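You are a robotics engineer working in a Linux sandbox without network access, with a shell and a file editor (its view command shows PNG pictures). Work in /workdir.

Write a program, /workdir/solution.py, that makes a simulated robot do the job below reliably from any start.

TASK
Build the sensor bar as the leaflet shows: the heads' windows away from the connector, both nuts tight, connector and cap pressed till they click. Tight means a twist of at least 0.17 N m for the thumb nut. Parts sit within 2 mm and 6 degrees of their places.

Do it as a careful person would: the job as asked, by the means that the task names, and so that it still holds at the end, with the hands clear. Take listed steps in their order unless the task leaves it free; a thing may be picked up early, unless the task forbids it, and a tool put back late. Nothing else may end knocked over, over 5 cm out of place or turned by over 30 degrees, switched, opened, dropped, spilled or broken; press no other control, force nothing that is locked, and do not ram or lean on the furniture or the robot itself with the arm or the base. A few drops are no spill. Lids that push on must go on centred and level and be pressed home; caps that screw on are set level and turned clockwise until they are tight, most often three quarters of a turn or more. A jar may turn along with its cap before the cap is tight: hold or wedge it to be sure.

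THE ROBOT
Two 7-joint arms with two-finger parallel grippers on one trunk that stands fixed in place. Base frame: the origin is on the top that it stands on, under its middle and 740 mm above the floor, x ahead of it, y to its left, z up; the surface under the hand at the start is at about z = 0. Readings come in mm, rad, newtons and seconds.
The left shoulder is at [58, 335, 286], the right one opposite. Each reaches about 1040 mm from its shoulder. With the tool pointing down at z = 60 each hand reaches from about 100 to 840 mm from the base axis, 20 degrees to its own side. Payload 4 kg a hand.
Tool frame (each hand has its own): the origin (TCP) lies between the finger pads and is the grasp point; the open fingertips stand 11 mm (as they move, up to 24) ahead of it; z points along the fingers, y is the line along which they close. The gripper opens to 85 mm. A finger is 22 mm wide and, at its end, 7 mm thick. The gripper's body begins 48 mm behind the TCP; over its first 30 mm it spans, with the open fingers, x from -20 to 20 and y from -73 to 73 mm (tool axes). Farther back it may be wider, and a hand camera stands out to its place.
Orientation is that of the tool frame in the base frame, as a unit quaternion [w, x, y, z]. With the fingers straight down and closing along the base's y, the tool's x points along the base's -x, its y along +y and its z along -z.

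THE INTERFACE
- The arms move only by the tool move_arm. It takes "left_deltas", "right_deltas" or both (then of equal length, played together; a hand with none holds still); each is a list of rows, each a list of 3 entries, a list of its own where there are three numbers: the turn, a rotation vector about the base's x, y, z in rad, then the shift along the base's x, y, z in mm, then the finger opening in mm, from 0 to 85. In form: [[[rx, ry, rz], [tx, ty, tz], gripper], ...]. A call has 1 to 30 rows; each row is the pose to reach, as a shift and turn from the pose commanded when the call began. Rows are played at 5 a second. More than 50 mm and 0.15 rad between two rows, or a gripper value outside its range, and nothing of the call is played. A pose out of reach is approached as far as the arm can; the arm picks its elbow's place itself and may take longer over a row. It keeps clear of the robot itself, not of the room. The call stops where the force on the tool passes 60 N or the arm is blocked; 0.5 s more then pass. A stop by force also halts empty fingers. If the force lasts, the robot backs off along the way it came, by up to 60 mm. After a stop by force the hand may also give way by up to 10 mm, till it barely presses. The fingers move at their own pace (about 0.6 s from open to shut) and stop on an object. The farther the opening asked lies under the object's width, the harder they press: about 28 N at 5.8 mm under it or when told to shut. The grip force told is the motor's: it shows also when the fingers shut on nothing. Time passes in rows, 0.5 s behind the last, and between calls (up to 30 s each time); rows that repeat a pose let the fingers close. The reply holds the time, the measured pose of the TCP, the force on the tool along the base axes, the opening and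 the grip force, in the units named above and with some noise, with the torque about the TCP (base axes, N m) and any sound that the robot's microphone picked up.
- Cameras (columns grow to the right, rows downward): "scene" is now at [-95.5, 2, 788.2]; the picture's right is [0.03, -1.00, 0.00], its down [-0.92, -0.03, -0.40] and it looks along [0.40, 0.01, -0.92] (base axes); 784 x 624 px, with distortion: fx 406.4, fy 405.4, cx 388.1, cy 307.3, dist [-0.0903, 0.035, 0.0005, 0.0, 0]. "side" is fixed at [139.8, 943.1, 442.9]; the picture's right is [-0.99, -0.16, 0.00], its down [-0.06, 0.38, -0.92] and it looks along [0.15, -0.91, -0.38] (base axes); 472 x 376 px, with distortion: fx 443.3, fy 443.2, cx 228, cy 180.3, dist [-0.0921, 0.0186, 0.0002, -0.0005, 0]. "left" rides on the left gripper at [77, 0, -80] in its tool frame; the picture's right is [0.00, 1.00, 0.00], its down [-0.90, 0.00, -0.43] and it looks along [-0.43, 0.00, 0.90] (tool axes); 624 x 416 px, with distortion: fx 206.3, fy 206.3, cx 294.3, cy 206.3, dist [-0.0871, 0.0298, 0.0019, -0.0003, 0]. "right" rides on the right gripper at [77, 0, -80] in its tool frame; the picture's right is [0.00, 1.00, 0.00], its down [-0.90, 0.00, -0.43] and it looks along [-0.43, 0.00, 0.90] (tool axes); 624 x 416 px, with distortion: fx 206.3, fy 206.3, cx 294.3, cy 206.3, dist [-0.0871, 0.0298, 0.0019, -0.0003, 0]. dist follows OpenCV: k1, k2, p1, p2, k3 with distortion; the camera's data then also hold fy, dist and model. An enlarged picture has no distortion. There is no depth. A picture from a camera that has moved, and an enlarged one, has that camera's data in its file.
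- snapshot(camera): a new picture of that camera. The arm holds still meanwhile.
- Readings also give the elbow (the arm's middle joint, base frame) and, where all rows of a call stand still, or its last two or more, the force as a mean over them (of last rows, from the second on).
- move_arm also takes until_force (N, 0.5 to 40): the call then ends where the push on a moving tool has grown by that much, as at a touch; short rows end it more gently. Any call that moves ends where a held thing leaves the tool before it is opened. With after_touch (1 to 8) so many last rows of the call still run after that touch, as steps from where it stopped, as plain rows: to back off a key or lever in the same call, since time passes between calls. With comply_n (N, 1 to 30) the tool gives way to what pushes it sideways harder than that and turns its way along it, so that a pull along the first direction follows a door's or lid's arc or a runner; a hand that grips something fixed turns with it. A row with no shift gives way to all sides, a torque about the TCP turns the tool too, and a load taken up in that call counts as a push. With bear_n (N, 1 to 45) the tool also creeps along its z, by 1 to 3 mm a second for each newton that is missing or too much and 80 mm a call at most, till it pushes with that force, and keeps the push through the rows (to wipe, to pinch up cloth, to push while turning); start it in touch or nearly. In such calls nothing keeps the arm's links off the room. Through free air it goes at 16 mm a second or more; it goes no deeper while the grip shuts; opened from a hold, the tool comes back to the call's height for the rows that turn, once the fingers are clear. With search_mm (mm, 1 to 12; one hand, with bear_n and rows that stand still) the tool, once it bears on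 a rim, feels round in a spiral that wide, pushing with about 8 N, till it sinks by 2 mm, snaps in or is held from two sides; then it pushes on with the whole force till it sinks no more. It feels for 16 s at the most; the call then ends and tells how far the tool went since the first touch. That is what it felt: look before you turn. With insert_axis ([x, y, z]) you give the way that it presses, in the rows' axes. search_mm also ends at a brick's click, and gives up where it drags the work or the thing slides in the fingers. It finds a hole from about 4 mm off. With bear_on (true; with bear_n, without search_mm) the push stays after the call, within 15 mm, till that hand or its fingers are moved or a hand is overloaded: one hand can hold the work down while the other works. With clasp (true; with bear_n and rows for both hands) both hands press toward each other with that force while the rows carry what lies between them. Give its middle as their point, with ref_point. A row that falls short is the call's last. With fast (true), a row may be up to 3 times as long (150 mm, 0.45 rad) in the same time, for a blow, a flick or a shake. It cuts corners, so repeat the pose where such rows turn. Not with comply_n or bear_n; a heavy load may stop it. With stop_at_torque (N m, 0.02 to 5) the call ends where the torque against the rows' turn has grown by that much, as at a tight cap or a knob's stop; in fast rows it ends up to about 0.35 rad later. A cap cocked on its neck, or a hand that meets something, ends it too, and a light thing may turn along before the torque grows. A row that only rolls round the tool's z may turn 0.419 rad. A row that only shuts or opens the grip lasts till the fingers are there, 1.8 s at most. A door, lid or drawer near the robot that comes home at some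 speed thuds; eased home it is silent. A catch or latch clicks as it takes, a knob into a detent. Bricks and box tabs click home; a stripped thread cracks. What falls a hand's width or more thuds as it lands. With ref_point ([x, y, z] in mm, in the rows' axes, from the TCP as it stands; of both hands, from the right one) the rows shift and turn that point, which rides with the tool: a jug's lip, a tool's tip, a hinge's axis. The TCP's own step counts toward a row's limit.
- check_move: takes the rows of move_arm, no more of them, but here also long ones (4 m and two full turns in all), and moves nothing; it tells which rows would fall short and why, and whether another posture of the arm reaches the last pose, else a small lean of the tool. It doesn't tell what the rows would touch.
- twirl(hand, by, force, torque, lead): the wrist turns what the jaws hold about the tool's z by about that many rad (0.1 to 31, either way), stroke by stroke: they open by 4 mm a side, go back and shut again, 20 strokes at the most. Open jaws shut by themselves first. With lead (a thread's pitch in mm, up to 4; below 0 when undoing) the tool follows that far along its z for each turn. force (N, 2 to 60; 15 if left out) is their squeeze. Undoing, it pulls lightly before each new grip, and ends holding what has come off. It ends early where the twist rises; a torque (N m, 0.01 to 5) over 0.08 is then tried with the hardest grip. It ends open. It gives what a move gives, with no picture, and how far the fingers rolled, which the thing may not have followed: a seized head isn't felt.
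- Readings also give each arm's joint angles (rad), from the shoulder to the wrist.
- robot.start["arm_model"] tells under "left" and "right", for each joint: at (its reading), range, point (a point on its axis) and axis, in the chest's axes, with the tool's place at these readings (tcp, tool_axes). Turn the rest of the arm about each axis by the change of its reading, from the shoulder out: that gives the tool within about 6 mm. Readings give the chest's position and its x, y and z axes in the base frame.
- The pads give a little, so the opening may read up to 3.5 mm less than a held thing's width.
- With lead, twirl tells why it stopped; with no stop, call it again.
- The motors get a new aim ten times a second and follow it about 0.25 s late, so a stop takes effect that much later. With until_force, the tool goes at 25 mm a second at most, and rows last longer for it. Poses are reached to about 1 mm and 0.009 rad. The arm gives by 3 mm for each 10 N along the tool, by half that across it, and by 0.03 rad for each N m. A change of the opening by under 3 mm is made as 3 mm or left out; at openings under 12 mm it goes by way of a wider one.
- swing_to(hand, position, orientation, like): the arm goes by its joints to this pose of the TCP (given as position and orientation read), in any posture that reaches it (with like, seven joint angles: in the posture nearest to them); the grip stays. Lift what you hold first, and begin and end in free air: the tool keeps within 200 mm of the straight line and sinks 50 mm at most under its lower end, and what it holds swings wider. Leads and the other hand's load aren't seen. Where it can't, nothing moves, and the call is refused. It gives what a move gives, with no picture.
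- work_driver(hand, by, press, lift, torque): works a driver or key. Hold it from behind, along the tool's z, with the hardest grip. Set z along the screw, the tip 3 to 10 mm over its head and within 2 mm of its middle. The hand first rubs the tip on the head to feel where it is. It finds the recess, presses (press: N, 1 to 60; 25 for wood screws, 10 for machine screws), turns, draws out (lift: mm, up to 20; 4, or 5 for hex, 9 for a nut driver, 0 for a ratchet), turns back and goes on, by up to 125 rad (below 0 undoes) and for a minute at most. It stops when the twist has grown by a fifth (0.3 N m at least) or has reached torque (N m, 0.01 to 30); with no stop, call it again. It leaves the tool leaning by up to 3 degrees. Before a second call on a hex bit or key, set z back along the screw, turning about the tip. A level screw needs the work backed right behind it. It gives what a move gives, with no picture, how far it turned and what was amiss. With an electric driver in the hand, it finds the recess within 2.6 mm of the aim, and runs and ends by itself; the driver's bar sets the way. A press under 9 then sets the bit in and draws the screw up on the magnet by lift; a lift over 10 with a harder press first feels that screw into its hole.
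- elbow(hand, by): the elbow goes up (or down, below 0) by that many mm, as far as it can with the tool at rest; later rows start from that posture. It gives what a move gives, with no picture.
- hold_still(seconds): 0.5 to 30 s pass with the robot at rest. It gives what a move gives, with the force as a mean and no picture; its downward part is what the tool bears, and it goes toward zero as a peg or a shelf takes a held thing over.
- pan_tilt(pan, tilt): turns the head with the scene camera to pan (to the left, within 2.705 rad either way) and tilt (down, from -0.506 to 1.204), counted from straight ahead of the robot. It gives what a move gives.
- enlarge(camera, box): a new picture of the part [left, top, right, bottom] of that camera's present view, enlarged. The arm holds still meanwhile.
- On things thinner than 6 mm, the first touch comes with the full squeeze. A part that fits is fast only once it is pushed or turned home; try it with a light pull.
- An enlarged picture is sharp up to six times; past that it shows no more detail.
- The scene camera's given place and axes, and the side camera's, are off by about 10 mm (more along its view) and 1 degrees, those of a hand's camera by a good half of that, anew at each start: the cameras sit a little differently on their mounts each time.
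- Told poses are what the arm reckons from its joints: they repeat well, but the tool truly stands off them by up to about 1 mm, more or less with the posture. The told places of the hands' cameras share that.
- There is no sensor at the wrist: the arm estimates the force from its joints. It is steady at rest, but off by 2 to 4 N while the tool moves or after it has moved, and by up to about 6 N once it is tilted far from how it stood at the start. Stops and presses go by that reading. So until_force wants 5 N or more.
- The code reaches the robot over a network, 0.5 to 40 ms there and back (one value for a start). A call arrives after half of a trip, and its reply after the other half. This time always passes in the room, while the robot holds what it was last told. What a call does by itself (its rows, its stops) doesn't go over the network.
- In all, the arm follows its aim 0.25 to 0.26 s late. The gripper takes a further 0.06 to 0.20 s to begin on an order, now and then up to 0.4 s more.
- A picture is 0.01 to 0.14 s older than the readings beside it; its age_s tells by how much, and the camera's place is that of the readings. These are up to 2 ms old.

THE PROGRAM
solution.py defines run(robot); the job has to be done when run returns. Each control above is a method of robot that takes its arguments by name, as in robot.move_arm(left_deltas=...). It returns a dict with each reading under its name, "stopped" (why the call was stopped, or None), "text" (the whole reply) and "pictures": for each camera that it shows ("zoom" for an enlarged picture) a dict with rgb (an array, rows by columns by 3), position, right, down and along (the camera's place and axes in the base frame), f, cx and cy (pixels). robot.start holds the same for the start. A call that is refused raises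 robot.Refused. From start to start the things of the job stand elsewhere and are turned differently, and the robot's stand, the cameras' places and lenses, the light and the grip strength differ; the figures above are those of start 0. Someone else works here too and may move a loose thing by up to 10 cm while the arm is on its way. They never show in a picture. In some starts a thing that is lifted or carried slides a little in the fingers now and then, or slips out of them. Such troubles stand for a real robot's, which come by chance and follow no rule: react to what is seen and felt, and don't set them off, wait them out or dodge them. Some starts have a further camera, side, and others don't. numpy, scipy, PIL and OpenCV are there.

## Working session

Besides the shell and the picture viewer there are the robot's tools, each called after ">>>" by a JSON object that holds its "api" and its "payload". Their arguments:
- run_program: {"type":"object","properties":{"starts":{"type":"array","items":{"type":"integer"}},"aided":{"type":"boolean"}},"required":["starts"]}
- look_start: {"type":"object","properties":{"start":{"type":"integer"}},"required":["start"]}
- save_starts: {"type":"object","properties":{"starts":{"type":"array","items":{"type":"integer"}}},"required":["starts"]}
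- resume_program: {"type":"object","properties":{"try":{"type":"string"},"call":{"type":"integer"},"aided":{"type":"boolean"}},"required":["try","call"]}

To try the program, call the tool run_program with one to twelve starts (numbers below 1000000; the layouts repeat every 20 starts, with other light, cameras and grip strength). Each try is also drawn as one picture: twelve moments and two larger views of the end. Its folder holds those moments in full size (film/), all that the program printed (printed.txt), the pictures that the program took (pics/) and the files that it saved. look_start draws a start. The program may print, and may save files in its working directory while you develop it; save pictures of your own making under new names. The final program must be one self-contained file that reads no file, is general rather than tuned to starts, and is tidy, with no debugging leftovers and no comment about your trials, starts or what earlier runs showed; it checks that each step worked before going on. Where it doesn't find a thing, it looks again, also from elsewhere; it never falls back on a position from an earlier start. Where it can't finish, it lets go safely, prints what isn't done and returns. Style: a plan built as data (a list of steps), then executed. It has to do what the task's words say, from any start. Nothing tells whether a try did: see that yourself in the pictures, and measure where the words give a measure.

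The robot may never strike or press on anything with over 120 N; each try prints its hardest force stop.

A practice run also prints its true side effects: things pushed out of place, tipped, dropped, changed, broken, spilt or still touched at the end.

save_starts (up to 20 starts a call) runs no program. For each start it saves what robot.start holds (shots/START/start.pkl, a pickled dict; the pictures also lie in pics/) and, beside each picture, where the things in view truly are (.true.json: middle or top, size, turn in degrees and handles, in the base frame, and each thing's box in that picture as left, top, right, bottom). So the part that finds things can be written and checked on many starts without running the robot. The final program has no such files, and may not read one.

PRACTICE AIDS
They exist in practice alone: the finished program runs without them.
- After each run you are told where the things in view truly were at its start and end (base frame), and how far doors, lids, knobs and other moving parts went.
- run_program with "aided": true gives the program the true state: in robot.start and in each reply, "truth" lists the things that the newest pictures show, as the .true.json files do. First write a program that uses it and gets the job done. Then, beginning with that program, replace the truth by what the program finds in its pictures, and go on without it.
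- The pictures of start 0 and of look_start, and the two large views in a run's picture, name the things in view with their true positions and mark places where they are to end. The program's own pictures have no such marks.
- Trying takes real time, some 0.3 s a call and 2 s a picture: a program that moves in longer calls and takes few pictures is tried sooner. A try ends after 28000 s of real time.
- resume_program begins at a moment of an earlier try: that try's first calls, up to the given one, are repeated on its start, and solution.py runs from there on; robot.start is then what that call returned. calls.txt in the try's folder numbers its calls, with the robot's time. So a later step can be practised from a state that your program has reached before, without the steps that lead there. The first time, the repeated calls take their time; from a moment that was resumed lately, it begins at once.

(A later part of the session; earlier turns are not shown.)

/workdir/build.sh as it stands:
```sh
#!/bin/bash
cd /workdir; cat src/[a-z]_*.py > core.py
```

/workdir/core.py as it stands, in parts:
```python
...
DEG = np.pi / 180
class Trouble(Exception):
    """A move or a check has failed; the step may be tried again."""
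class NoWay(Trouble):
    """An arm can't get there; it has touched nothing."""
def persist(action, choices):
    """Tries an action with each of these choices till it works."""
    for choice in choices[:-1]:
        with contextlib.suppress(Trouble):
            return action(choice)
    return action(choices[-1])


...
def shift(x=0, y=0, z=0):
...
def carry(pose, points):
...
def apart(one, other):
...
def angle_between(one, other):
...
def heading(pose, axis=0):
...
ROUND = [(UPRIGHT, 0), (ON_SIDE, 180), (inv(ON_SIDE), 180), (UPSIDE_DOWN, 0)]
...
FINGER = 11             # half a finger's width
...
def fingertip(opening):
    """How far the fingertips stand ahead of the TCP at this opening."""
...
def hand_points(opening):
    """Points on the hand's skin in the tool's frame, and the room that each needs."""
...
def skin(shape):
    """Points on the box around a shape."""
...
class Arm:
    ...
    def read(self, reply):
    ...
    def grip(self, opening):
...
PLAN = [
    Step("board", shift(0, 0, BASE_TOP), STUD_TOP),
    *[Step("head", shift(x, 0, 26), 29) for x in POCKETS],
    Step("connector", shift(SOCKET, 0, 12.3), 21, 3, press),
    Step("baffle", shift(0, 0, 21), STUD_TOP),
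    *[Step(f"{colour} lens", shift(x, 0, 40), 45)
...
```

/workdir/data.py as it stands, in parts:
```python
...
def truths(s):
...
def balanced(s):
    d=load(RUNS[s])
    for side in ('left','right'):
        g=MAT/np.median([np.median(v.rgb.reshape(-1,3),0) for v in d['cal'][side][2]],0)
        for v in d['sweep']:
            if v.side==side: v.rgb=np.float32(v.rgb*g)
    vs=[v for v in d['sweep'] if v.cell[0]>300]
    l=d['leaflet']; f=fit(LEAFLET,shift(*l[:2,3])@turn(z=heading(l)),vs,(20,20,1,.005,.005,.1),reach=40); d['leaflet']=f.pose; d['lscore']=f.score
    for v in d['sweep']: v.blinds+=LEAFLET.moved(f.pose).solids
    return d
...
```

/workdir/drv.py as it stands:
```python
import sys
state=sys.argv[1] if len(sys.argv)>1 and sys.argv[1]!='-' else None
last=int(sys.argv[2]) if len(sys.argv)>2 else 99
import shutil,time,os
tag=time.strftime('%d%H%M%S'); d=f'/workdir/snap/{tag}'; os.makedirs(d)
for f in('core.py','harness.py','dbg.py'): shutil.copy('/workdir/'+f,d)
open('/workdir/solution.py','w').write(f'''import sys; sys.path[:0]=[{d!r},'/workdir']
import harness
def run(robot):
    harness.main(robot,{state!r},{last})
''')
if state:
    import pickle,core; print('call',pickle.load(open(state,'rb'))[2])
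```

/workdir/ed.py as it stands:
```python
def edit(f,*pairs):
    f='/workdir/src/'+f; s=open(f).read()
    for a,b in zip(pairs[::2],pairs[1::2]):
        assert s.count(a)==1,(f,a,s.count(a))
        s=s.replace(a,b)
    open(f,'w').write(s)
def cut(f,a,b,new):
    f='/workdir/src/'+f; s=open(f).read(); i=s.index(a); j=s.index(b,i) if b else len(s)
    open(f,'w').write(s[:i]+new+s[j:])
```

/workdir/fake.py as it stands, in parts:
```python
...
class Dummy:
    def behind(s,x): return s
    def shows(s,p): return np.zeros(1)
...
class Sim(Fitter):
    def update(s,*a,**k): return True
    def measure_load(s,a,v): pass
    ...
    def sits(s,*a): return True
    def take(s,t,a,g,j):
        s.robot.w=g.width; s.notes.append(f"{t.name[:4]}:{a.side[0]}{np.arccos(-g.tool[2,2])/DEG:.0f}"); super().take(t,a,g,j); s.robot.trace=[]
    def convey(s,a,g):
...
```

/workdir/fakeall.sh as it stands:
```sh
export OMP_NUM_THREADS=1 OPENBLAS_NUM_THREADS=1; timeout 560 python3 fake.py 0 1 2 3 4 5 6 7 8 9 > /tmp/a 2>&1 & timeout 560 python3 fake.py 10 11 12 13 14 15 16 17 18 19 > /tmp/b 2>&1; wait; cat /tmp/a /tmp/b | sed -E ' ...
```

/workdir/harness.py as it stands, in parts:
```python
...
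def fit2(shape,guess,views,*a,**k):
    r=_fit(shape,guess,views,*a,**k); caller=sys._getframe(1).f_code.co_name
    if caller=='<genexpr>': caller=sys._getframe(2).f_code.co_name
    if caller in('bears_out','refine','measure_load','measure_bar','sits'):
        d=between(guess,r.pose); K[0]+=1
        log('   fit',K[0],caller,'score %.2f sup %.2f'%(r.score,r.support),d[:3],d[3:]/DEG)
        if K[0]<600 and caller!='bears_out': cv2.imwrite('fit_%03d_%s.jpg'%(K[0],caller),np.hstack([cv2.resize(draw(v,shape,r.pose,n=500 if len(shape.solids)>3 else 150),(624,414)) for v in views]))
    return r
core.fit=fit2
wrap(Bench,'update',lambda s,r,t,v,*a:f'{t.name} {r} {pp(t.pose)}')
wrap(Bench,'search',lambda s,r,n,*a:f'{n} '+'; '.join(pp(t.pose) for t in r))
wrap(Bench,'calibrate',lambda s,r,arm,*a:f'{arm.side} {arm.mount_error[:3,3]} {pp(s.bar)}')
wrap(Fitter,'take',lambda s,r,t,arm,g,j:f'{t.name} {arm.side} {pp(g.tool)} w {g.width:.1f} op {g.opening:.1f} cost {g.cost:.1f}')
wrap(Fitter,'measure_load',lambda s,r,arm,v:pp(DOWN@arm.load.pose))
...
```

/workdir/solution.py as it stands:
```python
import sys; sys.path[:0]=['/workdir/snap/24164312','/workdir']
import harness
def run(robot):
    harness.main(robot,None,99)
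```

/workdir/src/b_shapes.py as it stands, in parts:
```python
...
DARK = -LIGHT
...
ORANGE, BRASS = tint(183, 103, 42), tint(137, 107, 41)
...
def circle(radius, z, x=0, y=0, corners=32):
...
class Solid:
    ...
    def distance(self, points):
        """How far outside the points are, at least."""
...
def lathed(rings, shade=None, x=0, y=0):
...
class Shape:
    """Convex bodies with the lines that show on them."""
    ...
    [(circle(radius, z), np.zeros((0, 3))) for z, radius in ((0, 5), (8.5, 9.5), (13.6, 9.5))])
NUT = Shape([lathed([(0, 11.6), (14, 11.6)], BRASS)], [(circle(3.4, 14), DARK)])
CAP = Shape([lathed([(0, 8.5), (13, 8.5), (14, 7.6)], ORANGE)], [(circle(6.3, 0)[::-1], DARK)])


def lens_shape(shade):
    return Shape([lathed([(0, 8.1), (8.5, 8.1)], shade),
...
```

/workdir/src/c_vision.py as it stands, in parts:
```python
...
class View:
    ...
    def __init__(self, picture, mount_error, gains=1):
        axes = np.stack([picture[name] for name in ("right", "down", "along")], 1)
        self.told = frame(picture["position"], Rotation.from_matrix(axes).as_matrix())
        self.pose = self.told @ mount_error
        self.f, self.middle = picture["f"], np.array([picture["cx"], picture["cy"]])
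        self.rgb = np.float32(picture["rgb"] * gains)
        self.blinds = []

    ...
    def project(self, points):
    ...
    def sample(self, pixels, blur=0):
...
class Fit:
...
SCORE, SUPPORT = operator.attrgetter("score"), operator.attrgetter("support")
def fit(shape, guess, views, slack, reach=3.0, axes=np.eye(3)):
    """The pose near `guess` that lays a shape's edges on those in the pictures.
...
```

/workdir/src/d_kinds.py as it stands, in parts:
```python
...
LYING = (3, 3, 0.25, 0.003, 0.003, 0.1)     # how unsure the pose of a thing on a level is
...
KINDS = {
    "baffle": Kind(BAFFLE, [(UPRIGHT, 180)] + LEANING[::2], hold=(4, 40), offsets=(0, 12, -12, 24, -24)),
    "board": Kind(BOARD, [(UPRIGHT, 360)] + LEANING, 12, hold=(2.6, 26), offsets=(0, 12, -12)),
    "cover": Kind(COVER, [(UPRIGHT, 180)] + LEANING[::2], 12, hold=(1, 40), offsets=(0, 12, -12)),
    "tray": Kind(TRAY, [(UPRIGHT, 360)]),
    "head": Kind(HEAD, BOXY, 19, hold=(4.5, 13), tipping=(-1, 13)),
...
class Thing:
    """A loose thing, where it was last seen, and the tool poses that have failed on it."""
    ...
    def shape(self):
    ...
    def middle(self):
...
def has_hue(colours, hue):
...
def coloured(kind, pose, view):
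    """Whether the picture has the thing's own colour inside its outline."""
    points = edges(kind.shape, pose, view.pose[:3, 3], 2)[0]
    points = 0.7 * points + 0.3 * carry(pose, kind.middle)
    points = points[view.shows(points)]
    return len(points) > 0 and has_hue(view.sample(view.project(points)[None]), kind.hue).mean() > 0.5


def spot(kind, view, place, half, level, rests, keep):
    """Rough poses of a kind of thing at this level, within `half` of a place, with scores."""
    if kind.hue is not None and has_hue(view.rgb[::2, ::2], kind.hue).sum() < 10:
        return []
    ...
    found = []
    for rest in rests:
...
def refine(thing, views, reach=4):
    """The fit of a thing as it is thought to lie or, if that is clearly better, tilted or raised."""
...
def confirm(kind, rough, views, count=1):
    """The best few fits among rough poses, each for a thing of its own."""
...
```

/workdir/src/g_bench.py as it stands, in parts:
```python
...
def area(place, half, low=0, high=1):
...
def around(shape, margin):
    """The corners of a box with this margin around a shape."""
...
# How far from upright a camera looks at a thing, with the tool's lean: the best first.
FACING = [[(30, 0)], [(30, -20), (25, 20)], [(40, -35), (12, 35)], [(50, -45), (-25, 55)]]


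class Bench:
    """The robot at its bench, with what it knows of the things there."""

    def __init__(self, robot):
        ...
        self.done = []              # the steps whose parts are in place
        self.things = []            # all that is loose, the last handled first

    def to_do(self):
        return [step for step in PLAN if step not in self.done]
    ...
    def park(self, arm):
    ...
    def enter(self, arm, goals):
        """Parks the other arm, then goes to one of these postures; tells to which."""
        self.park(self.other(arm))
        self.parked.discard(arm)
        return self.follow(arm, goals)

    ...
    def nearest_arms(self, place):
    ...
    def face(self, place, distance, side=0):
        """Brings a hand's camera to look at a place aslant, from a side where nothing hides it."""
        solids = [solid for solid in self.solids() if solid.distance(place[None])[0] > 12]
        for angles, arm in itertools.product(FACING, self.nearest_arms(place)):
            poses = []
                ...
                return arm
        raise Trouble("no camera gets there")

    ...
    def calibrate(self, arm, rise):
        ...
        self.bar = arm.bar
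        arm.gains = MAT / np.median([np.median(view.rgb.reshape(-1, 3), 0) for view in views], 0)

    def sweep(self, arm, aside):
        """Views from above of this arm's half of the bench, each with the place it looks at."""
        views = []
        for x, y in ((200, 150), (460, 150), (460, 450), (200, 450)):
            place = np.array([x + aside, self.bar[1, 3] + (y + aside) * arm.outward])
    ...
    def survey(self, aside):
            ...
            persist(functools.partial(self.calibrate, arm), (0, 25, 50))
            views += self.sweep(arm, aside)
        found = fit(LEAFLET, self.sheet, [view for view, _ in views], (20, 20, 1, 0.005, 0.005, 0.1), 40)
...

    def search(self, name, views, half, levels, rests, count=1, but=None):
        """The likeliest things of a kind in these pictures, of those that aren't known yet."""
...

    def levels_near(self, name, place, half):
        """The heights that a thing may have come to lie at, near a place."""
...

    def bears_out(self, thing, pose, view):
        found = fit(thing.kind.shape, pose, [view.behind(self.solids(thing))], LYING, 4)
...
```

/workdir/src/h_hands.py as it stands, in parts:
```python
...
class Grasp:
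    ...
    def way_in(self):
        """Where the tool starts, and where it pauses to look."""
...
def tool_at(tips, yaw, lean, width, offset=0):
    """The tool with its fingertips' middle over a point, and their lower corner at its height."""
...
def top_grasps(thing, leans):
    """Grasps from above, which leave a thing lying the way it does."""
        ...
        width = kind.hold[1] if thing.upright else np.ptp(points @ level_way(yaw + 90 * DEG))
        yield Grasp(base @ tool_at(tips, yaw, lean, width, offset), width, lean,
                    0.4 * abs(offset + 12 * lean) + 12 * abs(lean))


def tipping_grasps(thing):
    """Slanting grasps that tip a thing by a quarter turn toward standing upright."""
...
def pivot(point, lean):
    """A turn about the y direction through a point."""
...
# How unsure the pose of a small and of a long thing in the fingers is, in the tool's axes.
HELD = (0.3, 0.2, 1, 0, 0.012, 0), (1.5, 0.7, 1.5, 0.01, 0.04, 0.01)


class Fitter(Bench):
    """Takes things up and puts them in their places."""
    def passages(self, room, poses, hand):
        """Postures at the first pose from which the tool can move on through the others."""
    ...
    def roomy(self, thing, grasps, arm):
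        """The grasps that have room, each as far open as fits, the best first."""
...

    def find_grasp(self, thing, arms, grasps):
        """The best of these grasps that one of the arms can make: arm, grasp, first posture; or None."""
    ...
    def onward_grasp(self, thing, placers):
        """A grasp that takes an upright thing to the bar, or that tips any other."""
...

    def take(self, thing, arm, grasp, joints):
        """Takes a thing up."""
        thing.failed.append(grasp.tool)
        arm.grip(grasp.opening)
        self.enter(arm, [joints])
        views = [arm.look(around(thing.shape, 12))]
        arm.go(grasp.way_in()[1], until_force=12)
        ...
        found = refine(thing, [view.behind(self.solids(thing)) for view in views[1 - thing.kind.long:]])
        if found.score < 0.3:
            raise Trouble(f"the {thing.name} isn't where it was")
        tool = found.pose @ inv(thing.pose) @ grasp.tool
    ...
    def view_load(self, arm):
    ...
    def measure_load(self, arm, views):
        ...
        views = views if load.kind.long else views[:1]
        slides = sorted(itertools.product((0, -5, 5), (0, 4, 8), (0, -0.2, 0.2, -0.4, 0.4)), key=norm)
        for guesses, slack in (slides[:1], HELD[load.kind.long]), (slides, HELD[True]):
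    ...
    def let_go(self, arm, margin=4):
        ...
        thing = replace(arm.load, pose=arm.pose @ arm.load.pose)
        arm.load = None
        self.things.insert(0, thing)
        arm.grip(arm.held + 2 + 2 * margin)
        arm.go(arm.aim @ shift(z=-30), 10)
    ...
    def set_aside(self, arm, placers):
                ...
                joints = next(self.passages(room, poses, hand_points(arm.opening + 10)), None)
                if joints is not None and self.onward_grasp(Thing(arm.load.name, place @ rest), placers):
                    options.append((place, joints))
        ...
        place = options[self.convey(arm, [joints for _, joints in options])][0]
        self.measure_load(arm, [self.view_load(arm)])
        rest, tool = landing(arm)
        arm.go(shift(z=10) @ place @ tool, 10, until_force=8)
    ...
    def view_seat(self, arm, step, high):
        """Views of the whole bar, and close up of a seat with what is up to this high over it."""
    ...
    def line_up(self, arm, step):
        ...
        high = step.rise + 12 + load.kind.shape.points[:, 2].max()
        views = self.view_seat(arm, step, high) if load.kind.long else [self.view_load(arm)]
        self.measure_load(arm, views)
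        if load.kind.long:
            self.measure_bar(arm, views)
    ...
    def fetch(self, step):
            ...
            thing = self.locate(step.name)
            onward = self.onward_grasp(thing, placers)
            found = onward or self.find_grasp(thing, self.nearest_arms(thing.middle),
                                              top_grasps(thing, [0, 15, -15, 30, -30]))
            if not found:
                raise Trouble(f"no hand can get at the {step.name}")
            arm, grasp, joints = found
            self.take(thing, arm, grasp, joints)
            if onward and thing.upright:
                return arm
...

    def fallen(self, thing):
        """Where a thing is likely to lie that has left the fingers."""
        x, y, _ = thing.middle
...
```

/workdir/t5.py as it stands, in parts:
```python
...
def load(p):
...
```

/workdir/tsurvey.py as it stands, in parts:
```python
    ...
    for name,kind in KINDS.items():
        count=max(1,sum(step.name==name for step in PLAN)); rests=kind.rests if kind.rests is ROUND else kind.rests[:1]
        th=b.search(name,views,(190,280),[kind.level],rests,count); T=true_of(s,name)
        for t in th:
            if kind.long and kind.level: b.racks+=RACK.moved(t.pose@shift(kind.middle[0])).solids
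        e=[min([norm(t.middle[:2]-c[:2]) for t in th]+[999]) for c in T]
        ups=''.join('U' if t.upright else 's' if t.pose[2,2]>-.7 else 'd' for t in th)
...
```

```bash
cd /workdir && export OMP_NUM_THREADS=1 OPENBLAS_NUM_THREADS=1; cp -r src src_old3; cat > /tmp/e.py <<'E'
from ed import *
edit('b_shapes.py',
'''NUT = Shape([lathed([(0, 11.6), (14, 11.6)], BRASS)], [(circle(3.4, 14), DARK)])
''','''NUT = Shape(
    [lathed([(2.8, 11.6), (14, 11.6)], BRASS), lathed([(0, 7), (2.8, 7)])],
    [(circle(3.55, 14), DARK)],
    [(circle(11.6, 14), np.zeros((0, 3)))])
''')
edit('c_vision.py',
'''        self.rgb = np.float32(picture["rgb"] * gains)
''','''        self.plain = np.float32(picture["rgb"] * gains)
        grey = self.plain.mean(2, keepdims=True)
        self.rgb = grey + (self.plain - grey) * 170 / (grey + 20)       # as colourful in shadow as in light
''')
edit('d_kinds.py',
'''    return len(points) > 0 and has_hue(view.sample(view.project(points)[None]), kind.hue).mean() > 0.5
''','''    columns, rows = np.round(view.project(points)).astype(int).T
    return len(points) > 0 and has_hue(view.plain[None, rows, columns], kind.hue).mean() > 0.5
''','has_hue(view.rgb[::2, ::2]','has_hue(view.plain[::2, ::2]')
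edit('g_bench.py',
'np.median(view.rgb.reshape(-1, 3), 0)','np.median(view.plain.reshape(-1, 3), 0)',
'''        self.things = []            # all that is loose, the last handled first
''','''        self.things = []            # all that is loose, the last handled first
        self.lost = {}              # where a thing that has gone was last known to be
''',
'''        self.park(self.other(arm))
        self.parked.discard(arm)
''','''        if goals:
            self.park(self.other(arm))
            self.parked.discard(arm)
''',
'''        solids = [solid for solid in self.solids() if solid.distance(place[None])[0] > 12]
''','''        solids = self.solids()
        while any(solid.distance(place[None])[0] < 0 for solid in solids):
            place = place + (0, 0, 5)
        solids = [solid for solid in solids if solid.distance(place[None])[0] > 12]
''','raise Trouble("no camera gets there")','raise NoWay("no camera gets there")',
'''FACING = [[(30, 0)], [(30, -20), (25, 20)], [(40, -35), (12, 35)], [(50, -45), (-25, 55)]]
''','''FACING = [[(30, 0)], [(30, -20), (25, 20)], [(40, -35), (12, 35)], [(50, -45), (-25, 55)]]
# Places to look down on an arm's half of the bench from: ahead, and outward from the bar.
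SWEEP = [(200, 150), (460, 150), (460, 450), (200, 450)]
BY_THE_MAST = [(30, 220)]
LIKELY, SURE = 0.45, 0.62       # how much support it takes to believe in a thing
''',
'''    def sweep(self, arm, aside):
''','''    def sweep(self, arm, places, aside):
''','for x, y in ((200, 150), (460, 150), (460, 450), (200, 450)):','for x, y in places:',
'views += self.sweep(arm, aside)','views += self.sweep(arm, SWEEP, aside)')
cut('g_bench.py','    def search(self','    def levels_near','''    def could_lie(self, thing, solids):
        """Whether a thing is in a seat of its own, or else lies on something and within nothing."""
        if any(apart(self.bar @ step.seat, thing.pose) < 8 for step in PLAN if step.name == thing.name):
            return True
        under = skin(thing.shape) * (1, 1, 0) + (0, 0, thing.level - 1)
        borne = min(abs(thing.level), abs(thing.level - thing.kind.level)) < 1 or any(
            solid.distance(under).min() < 0 for solid in solids)
        return borne and all(solid.distance(thing.middle[None])[0] > 0 for solid in solids)

    def search(self, name, views, half, levels, rests, count=1, but=None):
        """The likeliest things of a kind in these pictures, of those that aren't known yet."""
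        kind, solids = KINDS[name], self.solids(but)
        views = [(view.behind(solids), place) for view, place in views]
        rough = [(score, pose) for (view, place), level in itertools.product(views, levels)
                 for score, pose in spot(kind, view, place, half, level, rests, count + 1)
                 if self.could_lie(Thing(name, pose), solids)]
        return [Thing(name, found.pose) for found in confirm(kind, rough, [view for view, _ in views], count)]

''')
cut('g_bench.py','    def bears_out',None,'''    def evidence(self, thing, pose, view):
        found = fit(thing.kind.shape, pose, [view.behind(self.solids(thing))], LYING, 4)
        return found.support if found.score > 0.35 else 0

    def update(self, thing, view, anew=False):
        """Finds a thing in a view, where it was or nearby; gives the support that it has there."""
        kind, place, best = thing.kind, thing.middle, self.evidence(thing, thing.pose, view)

        def look(half, levels, rests, need):
            for found in self.search(thing.name, [(view, place)], (half, half), levels, rests, but=thing):
                evidence = self.evidence(thing, found.pose, view)
                if evidence > need:
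                    thing.pose = found.pose
                    return evidence
            return best

        if anew or best < LIKELY:
            best = look(9, [thing.level], kind.rests[:1] if kind.long else kind.rests, max(best, LIKELY))
        if best < LIKELY:
            best = look(130, self.levels_near(thing.name, place, 130), kind.rests, max(best + 0.15, LIKELY))
        return best

    def examine(self, thing, side):
        """Looks at a thing and its neighbours; gives the support that it has from close by."""
        try:
            arm = self.face(thing.middle, 280 if thing.kind.long else 210, side)
        except NoWay:
            return 0
        wide = arm.look(around(thing.shape, 130))
        for other in sorted(self.things, key=lambda other: -other.kind.size):
            points = other.shape.points
            near = min(solid.distance(points).min() for solid in thing.shape.solids) < 110
            if other is not thing and near and wide.behind(self.solids(other)).shows(points).mean() > 0.4:
                self.update(other, wide)
        self.update(thing, wide)
        close = arm.look(around(thing.shape, 14))
        evidence = self.update(thing, close, anew=True)
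        found = refine(thing, [close.behind(self.solids(thing))])
        if evidence > LIKELY and (angle_between(found.pose, thing.pose) > 2 * DEG or apart(found.pose, thing.pose) > 2):
            thing.pose = found.pose
        return evidence

    def seek(self, name, side):
        """What might be a thing that has gone: first round its last place, then all over the bench."""
        kind, place = KINDS[name], self.lost.get(name)
        if place is not None:
            with contextlib.suppress(NoWay):
                view = self.face(place * (1, 1, 0), 300, side).look(area(place, (170, 170)))
                levels = self.levels_near(name, place, 170)
                yield from self.search(name, [(view, place)], (170, 170), levels, kind.rests, 2)
        views = [view for arm in self.arms for view in self.sweep(arm, SWEEP + BY_THE_MAST, 30 * side)]
        for levels in {0, kind.level}, self.levels_near(name, self.bar[:3, 3], 1000):
            yield from self.search(name, views, (190, 280), levels, kind.rests, 3)

    def locate(self, name):
        """A thing of this kind, freshly seen from close by."""
        known = [thing for thing in self.things if thing.name == name]
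        if len(known) >= sum(step.name == name for step in self.to_do()):
            thing, failures = known[0], len(known[0].failed)
            self.lost[name] = thing.middle
            if any(self.examine(thing, side + failures) > (SURE if failures > 1 else LIKELY) for side in (0, 1)):
                return thing
            self.things.remove(thing)
        for side, need in enumerate((SURE, LIKELY)):
            for thing in self.seek(name, side):
                if self.examine(thing, side) > need:
                    self.things.insert(0, thing)
                    return thing
        raise Trouble(f"no {name} is found")
''')
edit('h_hands.py',
'''        yield Grasp(base @ tool_at(tips, yaw, lean, width, offset), width, lean,
                    0.4 * abs(offset + 12 * lean) + 12 * abs(lean))
''','''        aside = offset + np.clip(16 * lean, -8, 8)      # brings the fingers' lower corner near the middle
        if kind.long or abs(aside) < 9 and FINGER * np.sin(abs(lean)) - aside * np.sin(lean) < 2.5:
            yield Grasp(base @ tool_at(tips, yaw, lean, width, aside), width, lean,
                        0.4 * abs(offset) + 12 * abs(lean))
''',
'''HELD = (0.3, 0.2, 1, 0, 0.012, 0), (1.5, 0.7, 1.5, 0.01, 0.04, 0.01)
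''','''HELD = (0.3, 0.2, 1, 0, 0.012, 0), (1.5, 0.7, 1.5, 0.01, 0.04, 0.01)
# How it may have slid there, from the likeliest on: across the fingers, downward, and about their grip.
SLIDES = [([0], [0], [0]), ([0], [-3, 3, 6, 9], [0]), ([0, -5, 5], [0, 4, 8], [0, -0.2, 0.2, -0.4, 0.4])]
''')
cut('h_hands.py','    def find_grasp','    def take','''    def feasible(self, thing, arms, grasps):
        """Those of the grasps that these arms can make, the best first: arm, grasp, first posture."""
        grasps = self.roomy(thing, grasps, arms[0]) if arms else []
        for arm in arms:
            room = self.room(arm, thing)
            for grasp in grasps:
                poses = grasp.way_in() + [grasp.tool, shift(z=60) @ grasp.tool]
                for joints in itertools.islice(self.passages(room, poses, hand_points(grasp.opening)), 2):
                    yield arm, grasp, joints

    def onward_grasps(self, thing, placers):
        """Grasps that take an upright thing to the bar, or that tip any other."""
        arms = self.nearest_arms(thing.middle)
        if thing.upright:
            return self.feasible(thing, [arm for arm in arms if arm in placers], top_grasps(thing, [0]))
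        return self.feasible(thing, arms, tipping_grasps(thing))

    def reach_for(self, grasps):
        """Brings a hand over the first of these grasps that it has a way to; gives arm and grasp, or None."""
        for arm, grasp, joints in itertools.islice(grasps, 12):
            with contextlib.suppress(NoWay):
                arm.grip(grasp.opening)
                self.enter(arm, [joints])
                return arm, grasp
        return None

''')
edit('h_hands.py',
'''    def take(self, thing, arm, grasp, joints):
        """Takes a thing up."""
        thing.failed.append(grasp.tool)
        arm.grip(grasp.opening)
        self.enter(arm, [joints])
''','''    def take(self, thing, arm, grasp):
        """Takes up the thing that the hand is over."""
        thing.failed.append(grasp.tool)
''',
'self.onward_grasp(Thing(arm.load.name, place @ rest), placers):','any(self.onward_grasps(Thing(arm.load.name, place @ rest), placers)):',
'''            onward = self.onward_grasp(thing, placers)
            found = onward or self.find_grasp(thing, self.nearest_arms(thing.middle),
                                              top_grasps(thing, [0, 15, -15, 30, -30]))
''','''            onward = self.reach_for(self.onward_grasps(thing, placers))
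            found = onward or self.reach_for(self.feasible(
                thing, self.nearest_arms(thing.middle), top_grasps(thing, [0, 15, -15, 30, -30])))
''','''            arm, grasp, joints = found
            self.take(thing, arm, grasp, joints)
''','''            arm, grasp = found
            self.take(thing, arm, grasp)
''',
'''                arm.load = None
                self.things.insert(0, self.fallen(replace(load, pose=arm.pose @ load.pose)))
''','''                arm.load, self.lost[load.name] = None, carry(arm.pose, load.middle)
''',
'''        views = self.view_seat(arm, step, high) if load.kind.long else [self.view_load(arm)]
        self.measure_load(arm, views)
''','''        views = self.view_seat(arm, step, high) if load.kind.long else [self.view_load(arm)]
        self.measure_load(arm, views)
''',
'''        self.measure_load(arm, [self.view_load(arm)])
''','''        with contextlib.suppress(Trouble):
            self.measure_load(arm, [self.view_load(arm)])
''')
cut('h_hands.py','\n    def fallen',None,'')
cut('h_hands.py','        slides = sorted(itertools','        if found.score < 0.3:\n            raise Trouble(f"the {load.name} isn\'t seen','''        found = Fit(tool @ arm.taken, 0, -1)
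        for slides in SLIDES:
            slack = HELD[load.kind.long or slides is SLIDES[-1]]
            guesses = [shift(z=-drop) @ tool @ shift(x) @ pivot(load.middle, lean) @ arm.taken
                       for x, drop, lean in itertools.product(*slides)]
            best = max((fit(load.kind.shape, guess, views, slack, 3, tool[:3, :3]) for guess in guesses), key=SUPPORT)
            if best.support > found.support + 0.15:
                found = best
            if found.score > 0.55:
                break
''')
E
python3 /tmp/e.py 2>&1 || PYTHONPATH=. python3 /tmp/e.py; ./build.sh; python3 -c "import core"; sed -i "s/def take(s,t,a,g,j):/def take(s,t,a,g):/; s/super().take(t,a,g,j)/super().take(t,a,g)/" fake.py; sed -i "s/lambda s,r,t,arm,g,j:/lambda s,r,t,arm,g:/; s/'bears_out'/'evidence'/g; s/f'{t.name} {r} {pp(t.pose)}'/f'{t.name} {r:.2f} {pp(t.pose)}'/" harness.py; grep -n "evidence" harness.py; diff <(cat src_old3/h_hands.py) src/h_hands.py | head -5
```

```text
39:    if caller in('evidence','refine','measure_load','measure_bar','sits'):
42:        if K[0]<600 and caller!='evidence': cv2.imwrite('fit_%03d_%s.jpg'%(K[0],caller),np.hstack([cv2.resize(draw(v,shape,r.pose,n=500 if len(shape.solids)>3 else 150),(624,414)) for v in views]))
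42,43c42,45
<         yield Grasp(base @ tool_at(tips, yaw, lean, width, offset), width, lean,
<                     0.4 * abs(offset + 12 * lean) + 12 * abs(lean))
---
>         aside = offset + np.clip(16 * lean, -8, 8)      # brings the fingers' lower corner near the middle
```

```bash
cd /workdir && export OMP_NUM_THREADS=1 OPENBLAS_NUM_THREADS=1; grep -n "def load" -A14 t5.py
```

```text
3:def load(p):
4-    d=pickle.load(open(p+'/data.pkl','rb'))
5-    for v in d['sweep']+[d['scene'],d['leaf']]+[v for c in d['cal'].values() for v in c[2]]: v.rgb=v.rgb.astype(np.float32)
6-    return d
7-if __name__=='__main__':
8-  ims=[]
9-  for p,side in (('runs/009_start20','left'),('runs/009_start27','right')):
10-    d=load(p); m,jig,vs=d['cal'][side]
11-    for view in vs:
12-        poses = [jig @ shift(15) @ turn(z=a * DEG) @ shift(-15) for a in (-4, -2, 0, 2, 4)]
13-        (sc, rough), = match(JIG, poses, view, jig @ shift(15, 0, 15), (44, 44), 2)
14-        f = fit(JIG, rough, [view], (5, 5, 5, 0.03, 0.03, 0.03), reach=6)
15-        print(pp(rough),'%.2f'%sc,pp(f.pose),'%.2f'%f.score); ims.append(draw(view,JIG,f.pose))
16-  sheet(ims,'v/a.png',3)
```

```bash
cd /workdir && export OMP_NUM_THREADS=1 OPENBLAS_NUM_THREADS=1; python3 - <<'E'
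s=open('data.py').read()
s=s.replace("v.rgb=np.float32(v.rgb*g)","v.plain=np.float32(v.rgb*g); gr=v.plain.mean(2,keepdims=True); v.rgb=gr+(v.plain-gr)*170/(gr+20)")
open('data.py','w').write(s)
s=open('tsurvey.py').read()
s=s.replace("rests=kind.rests if kind.rests is ROUND else kind.rests[:1]","rests=kind.rests[:1] if kind.repeat else kind.rests").replace("        for t in th:\n","        for t in th:\n            b.things.append(t)\n")
open('tsurvey.py','w').write(s)
E
(timeout 570 python3 tsurvey.py 0 1 2 3 4 5 6 7 8 9 > /tmp/a 2>&1 & timeout 570 python3 tsurvey.py 10 11 12 13 14 15 16 17 18 19 > /tmp/b 2>&1; wait); cat /tmp/a /tmp/b | sed 's/ | / /g'
```

```text
0 37s baf  1.27/0.95 boa  1.12/0.87 cov  1.04/0.63 tra  0.92/0.51 hea  0.95/0.75 red s 0.97/0.00 gre  1.07/0.00 yel d 1.01/0.00 pur  1.07/0.00 nut  1.33/0.00 cap  1.22/0.00 con s 0.88/0.46
1 34s baf  1.23/0.87 boa  1.45/1.07 cov  1.26/0.82 tra  0.93/0.00 hea  1.16/0.53 red  1.02/0.00 gre  1.10/0.00 yel  1.19/0.00 pur  1.25/0.00 nut  1.32/0.00 cap  1.28/0.00 con s 0.75/0.00
2 35s baf  1.04/0.71 boa  1.21/0.87 cov  1.17/0.86 tra  1.04/0.00 hea  1.28/0.58 red  1.05/0.00 gre  0.95/0.00 yel d 0.99/0.00 pur  1.18/0.00 nut  1.23/0.00 cap s 1.08/0.00 con s 0.73/0.00
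3 35s baf  1.19/0.80 boa  1.51/1.17 cov  1.30/0.81 tra  0.69/0.00 hea  0.71/0.57 red  1.06/0.00 gre  0.93/0.00 yel  1.11/0.00 pur  0.98/0.00 nut  1.16/0.00 cap s 1.05/0.00 con s 0.88/0.00
4 34s baf  1.25/0.85 boa  1.52/1.10 cov  1.18/0.72 tra  0.66/0.00 hea  0.81/0.56 red s 1.01/0.00 gre  0.96/0.00 yel  1.05/0.00 pur  0.96/0.00 nut  1.29/0.00 cap  1.14/0.00 con s 0.83/0.00
5 40s baf  1.25/0.95 boa  1.43/0.99 cov  1.25/0.79 tra  0.61/0.00 hea  1.13/0.56 red  1.12/0.00 gre  1.00/0.00 yel  1.08/0.00 pur  1.06/0.00 nut  1.07/0.00 cap d 1.19/0.00 con s 0.75/0.51
6 43s baf  1.01/0.72 boa  1.30/0.95 cov  1.25/0.75 tra  0.61/0.00 hea  1.08/0.52 red  1.00/0.00 gre  1.04/0.00 yel  1.17/0.00 pur  1.11/0.00 nut  1.12/0.00 cap  1.15/0.00 con s 0.73/0.00
7 37s baf  1.12/0.90 boa  1.39/1.03 cov  1.21/0.69 tra  0.71/0.00 hea  0.84/0.57 red  1.02/0.00 gre  1.01/0.00 yel  1.07/0.00 pur  1.01/0.00 nut  1.22/0.00 cap s 1.16/0.00 con s 0.63/0.46
8 37s baf  1.20/0.90 boa  1.42/1.08 cov  1.13/0.74 tra  0.63/0.00 hea  0.80/0.58 red  1.04/0.00 gre  1.01/0.00 yel  1.08/0.00 pur  1.04/0.00 nut  1.18/0.00 cap s 1.15/0.00 con s 0.85/0.44
9 38s baf  1.29/0.89 boa  1.55/0.99 cov  1.23/0.84 tra  0.99/0.00 hea  1.44/0.48 red  1.19/0.00 gre  1.07/0.00 yel  1.14/0.73 pur  1.17/0.00 nut  1.39/0.00 cap  1.27/0.00 con s 0.84/0.48
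10 38s baf  0.94/0.70 boa  1.03/0.83 cov  1.07/0.61 tra  0.62/0.00 hea  1.14/0.55 red  1.08/0.00 gre  1.03/0.00 yel  1.15/0.00 pur  1.06/0.00 nut  1.17/0.00 cap  1.25/0.00 con s 0.66/0.00
11 31s baf  1.10/0.82 boa  1.39/1.12 cov  1.24/0.71 tra  0.67/0.00 hea  1.21/0.70 red  1.04/0.00 gre  1.02/0.00 yel  1.12/0.00 pur  1.03/0.00 nut  1.21/0.00 cap s 1.17/0.00 con s 0.79/0.00
12 40s baf  1.28/0.90 boa  1.29/1.04 cov  1.20/0.72 tra  0.62/0.00 hea  1.24/0.52 red  1.06/0.00 gre  1.09/0.00 yel d 1.16/0.00 pur  1.04/0.00 nut  1.26/0.00 cap s 1.17/0.00 con s 0.71/0.50
13 36s baf  1.08/0.71 boa  1.38/1.07 cov  1.38/0.82 tra  0.71/0.00 hea  1.34/0.53 red  1.04/0.00 gre  1.00/0.00 yel  1.05/0.00 pur  1.02/0.00 nut  1.07/0.00 cap  1.25/0.00 con s 0.78/0.43
14 33s baf  1.20/0.76 boa  1.39/1.07 cov  1.15/0.69 tra  0.60/0.00 hea  0.84/0.58 red d 1.01/0.00 gre  1.02/0.00 yel  1.03/0.00 pur  1.00/0.00 nut  1.26/0.00 cap s 1.12/0.00 con s 0.64/0.00
15 36s baf  1.16/0.84 boa  1.02/0.72 cov  0.91/0.57 tra  0.84/0.00 hea  1.36/0.57 red  1.20/0.00 gre s 1.08/0.00 yel  1.14/0.00 pur  1.09/0.00 nut  1.19/0.00 cap  1.22/0.00 con s 0.74/0.55
16 39s baf  1.05/0.75 boa  1.45/1.04 cov  1.29/0.79 tra  0.70/0.00 hea  1.20/0.52 red  1.06/0.00 gre  0.97/0.00 yel  1.03/0.87 pur  0.98/0.00 nut  1.23/0.00 cap s 1.17/0.00 con s 0.92/0.00
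17 37s baf  1.08/0.83 boa  1.28/1.00 cov  1.22/0.82 tra  0.59/0.00 hea  0.81/0.60 red  1.04/0.00 gre d 0.84/0.00 yel  1.02/0.00 pur  0.97/0.00 nut  1.32/0.00 cap  1.15/0.00 con s 0.69/0.45
18 36s baf  0.88/0.74 boa  1.35/1.12 cov  1.22/0.68 tra  0.59/0.00 hea  0.99/0.44 red  1.07/0.00 gre  0.94/0.00 yel  1.12/0.87 pur  0.99/0.00 nut  1.26/0.00 cap s 1.11/0.00 con s 0.81/0.00
19 39s baf  1.12/0.74 boa  1.32/0.90 cov  1.16/0.69 tra  1.10/0.00 hea  1.21/0.66 red  1.04/0.00 gre  1.07/0.00 yel  1.11/0.00 pur  1.11/0.00 nut  1.37/0.00 cap  1.23/0.00 con s 0.51/0.44
```

```bash
cd /workdir && export OMP_NUM_THREADS=1 OPENBLAS_NUM_THREADS=1; python3 - <<'E'
from data import *
import collections
D=collections.defaultdict(list)
for s in range(20):
    for t in truths(s): D[t['name']].append(round(t['tilt']))
for k,v in D.items(): print(k,collections.Counter(v))
print([t for t in truths(0) if t['name']=='thumb nut'][0])
E
ls runs/029_start108/film; cat runs/029_start108/printed.txt | tail -5
```

```text
circuit board Counter({0: 20})
light baffle Counter({0: 20})
cover plate Counter({0: 20})
sensor head Counter({0: 80})
red lens Counter({0: 20})
green lens Counter({0: 19, 90: 1})
yellow lens Counter({0: 20})
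purple lens Counter({0: 20})
thumb nut Counter({0: 40})
round connector Counter({90: 20})
connector cap Counter({0: 20})
leaflet Counter({0: 10})
bar base Counter({0: 6})
plate rest Counter({0: 1})
small parts rack Counter({0: 3})
{'name': 'thumb nut', 'centre': [209.0, 19.0, 7.0], 'size': [24.0, 24.0, 14.0], 'yaw': -9.0, 'tilt': 0, 'foot_top_z': [0.0, 14.0]}
00_0s.png
01_42s.png
02_93s.png
03_141s.png
04_236s.png
05_328s.png
06_468s.png
07_646s.png
08_889s.png
09_1039s.png
10_1254s.png
11_1422s.png
Trouble with the nut: no camera gets there.
Trouble with the nut: no camera gets there.
Trouble with the nut: no camera gets there.
Giving up: the nut has failed 8 times.
Not fitted: nut, cap.
```

```bash
cd /workdir && export OMP_NUM_THREADS=1 OPENBLAS_NUM_THREADS=1; python3 - <<'E'
from ed import *
edit('g_bench.py','kind.rests, max(best, LIKELY))','kind.rests, max(best - 0.1, LIKELY))')
E
./build.sh; python3 - <<'E'
from core import *
t=Thing('red lens',np.eye(4))
for g in top_grasps(t,[0,15,-15,30,-30]):
    if abs(heading(g.tool)-np.pi)<.01 or abs(heading(g.tool)+np.pi)<.01:
        c=carry(g.tool,[(x,0,fingertip(g.width)) for x in(-11,11)]); print(round(g.lean_after/DEG),c.round(1).tolist(),round(g.cost,1))
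E
sed -i 's/def update(s,\*a,\*\*k): return True/def update(s,*a,**k): return 1.0/' fake.py; bash fakeall.sh
```

```text
0 [[11.0, 0.0, 9.1], [-11.0, 0.0, 9.1]] 0.0
0 [[7.0, 0.0, 9.1], [-15.0, 0.0, 9.1]] 1.6
0 [[15.0, 0.0, 9.1], [-7.0, 0.0, 9.1]] 1.6
0 [[4.0, 0.0, 9.1], [-18.0, 0.0, 9.1]] 2.8
0 [[18.0, 0.0, 9.1], [-4.0, 0.0, 9.1]] 2.8
15 [[6.6, 0.0, 9.1], [-14.7, 0.0, 14.8]] 3.1
15 [[2.7, 0.0, 9.1], [-18.5, 0.0, 14.8]] 4.7
-15 [[14.7, 0.0, 14.8], [-6.6, 0.0, 9.1]] 3.1
-15 [[18.5, 0.0, 14.8], [-2.7, 0.0, 9.1]] 4.7
30 [[2.6, 0.0, 9.1], [-16.5, 0.0, 20.1]] 6.3
-30 [[16.5, 0.0, 20.1], [-2.6, 0.0, 9.1]] 6.3
0 13s 367 boar:l15 HIGH88 head:l15 conn:r55 HIGH94 HIGH89 nut:r0 nut:r0 cap:r0
1 19s 385 head:l15 head:l30 conn:l35 cove:l15 nut:l0 nut:l0 cap:r0
2 16s 375 conn:r50 HIGH89 cove:l15 nut:r0 nut:r0 cap:l0
3 14s 371 conn:l35 HIGH89 gree:l15 nut:r0 nut:r0 cap:r0
4 38s 400 boar:l15 HIGH88 conn:l35 cove:l15 nut:r0 nut:l0 nut:l0 cap:l0
5 12s 368 head:r15 conn:r50 nut:r0 nut:r0 cap:r0
6 10s 355 conn:r55 nut:l0 nut:l0 cap:r0
7 28s 419 head:r15 conn:r35 red :r30 nut:r15 nut:r0 nut:l15 nut:r0 cap:r0
8 29s 426 head:r30 HIGH85 head:r15 conn:l35 yell:r15 nut:l0 nut:r0 cap:r0
9 11s 365 conn:r45 HIGH87 cove:l15 nut:l0 nut:l0 cap:r0
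10 17s 375 conn:l50 HIGH128 nut:r0 nut:r0 cap:l0
11 17s 390 conn:l50 cove:l15 nut:l15 nut:l0 nut:l0 cap:l0
12 16s 373 HIGH85 conn:r55 HIGH87 cove:l30 HIGH111 nut:r0 HIGH96 nut:r0 cap:r0
13 25s 416 head:r30 head:r15 conn:r35 purp:r15 nut:r0 nut:r0 cap:r0
14 21s 396 head:r30 head:r15 conn:r55 yell:r15 nut:r0 nut:r0 cap:r0
15 38s 405 boar:l15 HIGH91 conn:l35 HIGH89 gree:l55 cove:l30 HIGH111 nut:r0 nut:r0 cap:r0
16 31s 409 head:r15 conn:r15 conn:r55 purp:r15 nut:r0 HIGH86 nut:r0 cap:r15 cap:r0
17 25s 361 conn:l35 HIGH97 yell:l15 nut:l0 nut:r0 cap:r0
18 25s 397 head:r30 conn:l55 HIGH87 cove:r30 HIGH111 nut:r0 nut:r0 cap:r0
19 18s 387 head:l30 conn:r55 red :r15 nut:r0 nut:r15 nut:r0 cap:r0
```

```bash
cd /workdir && python3 drv.py -
```

```text
(no output)
```

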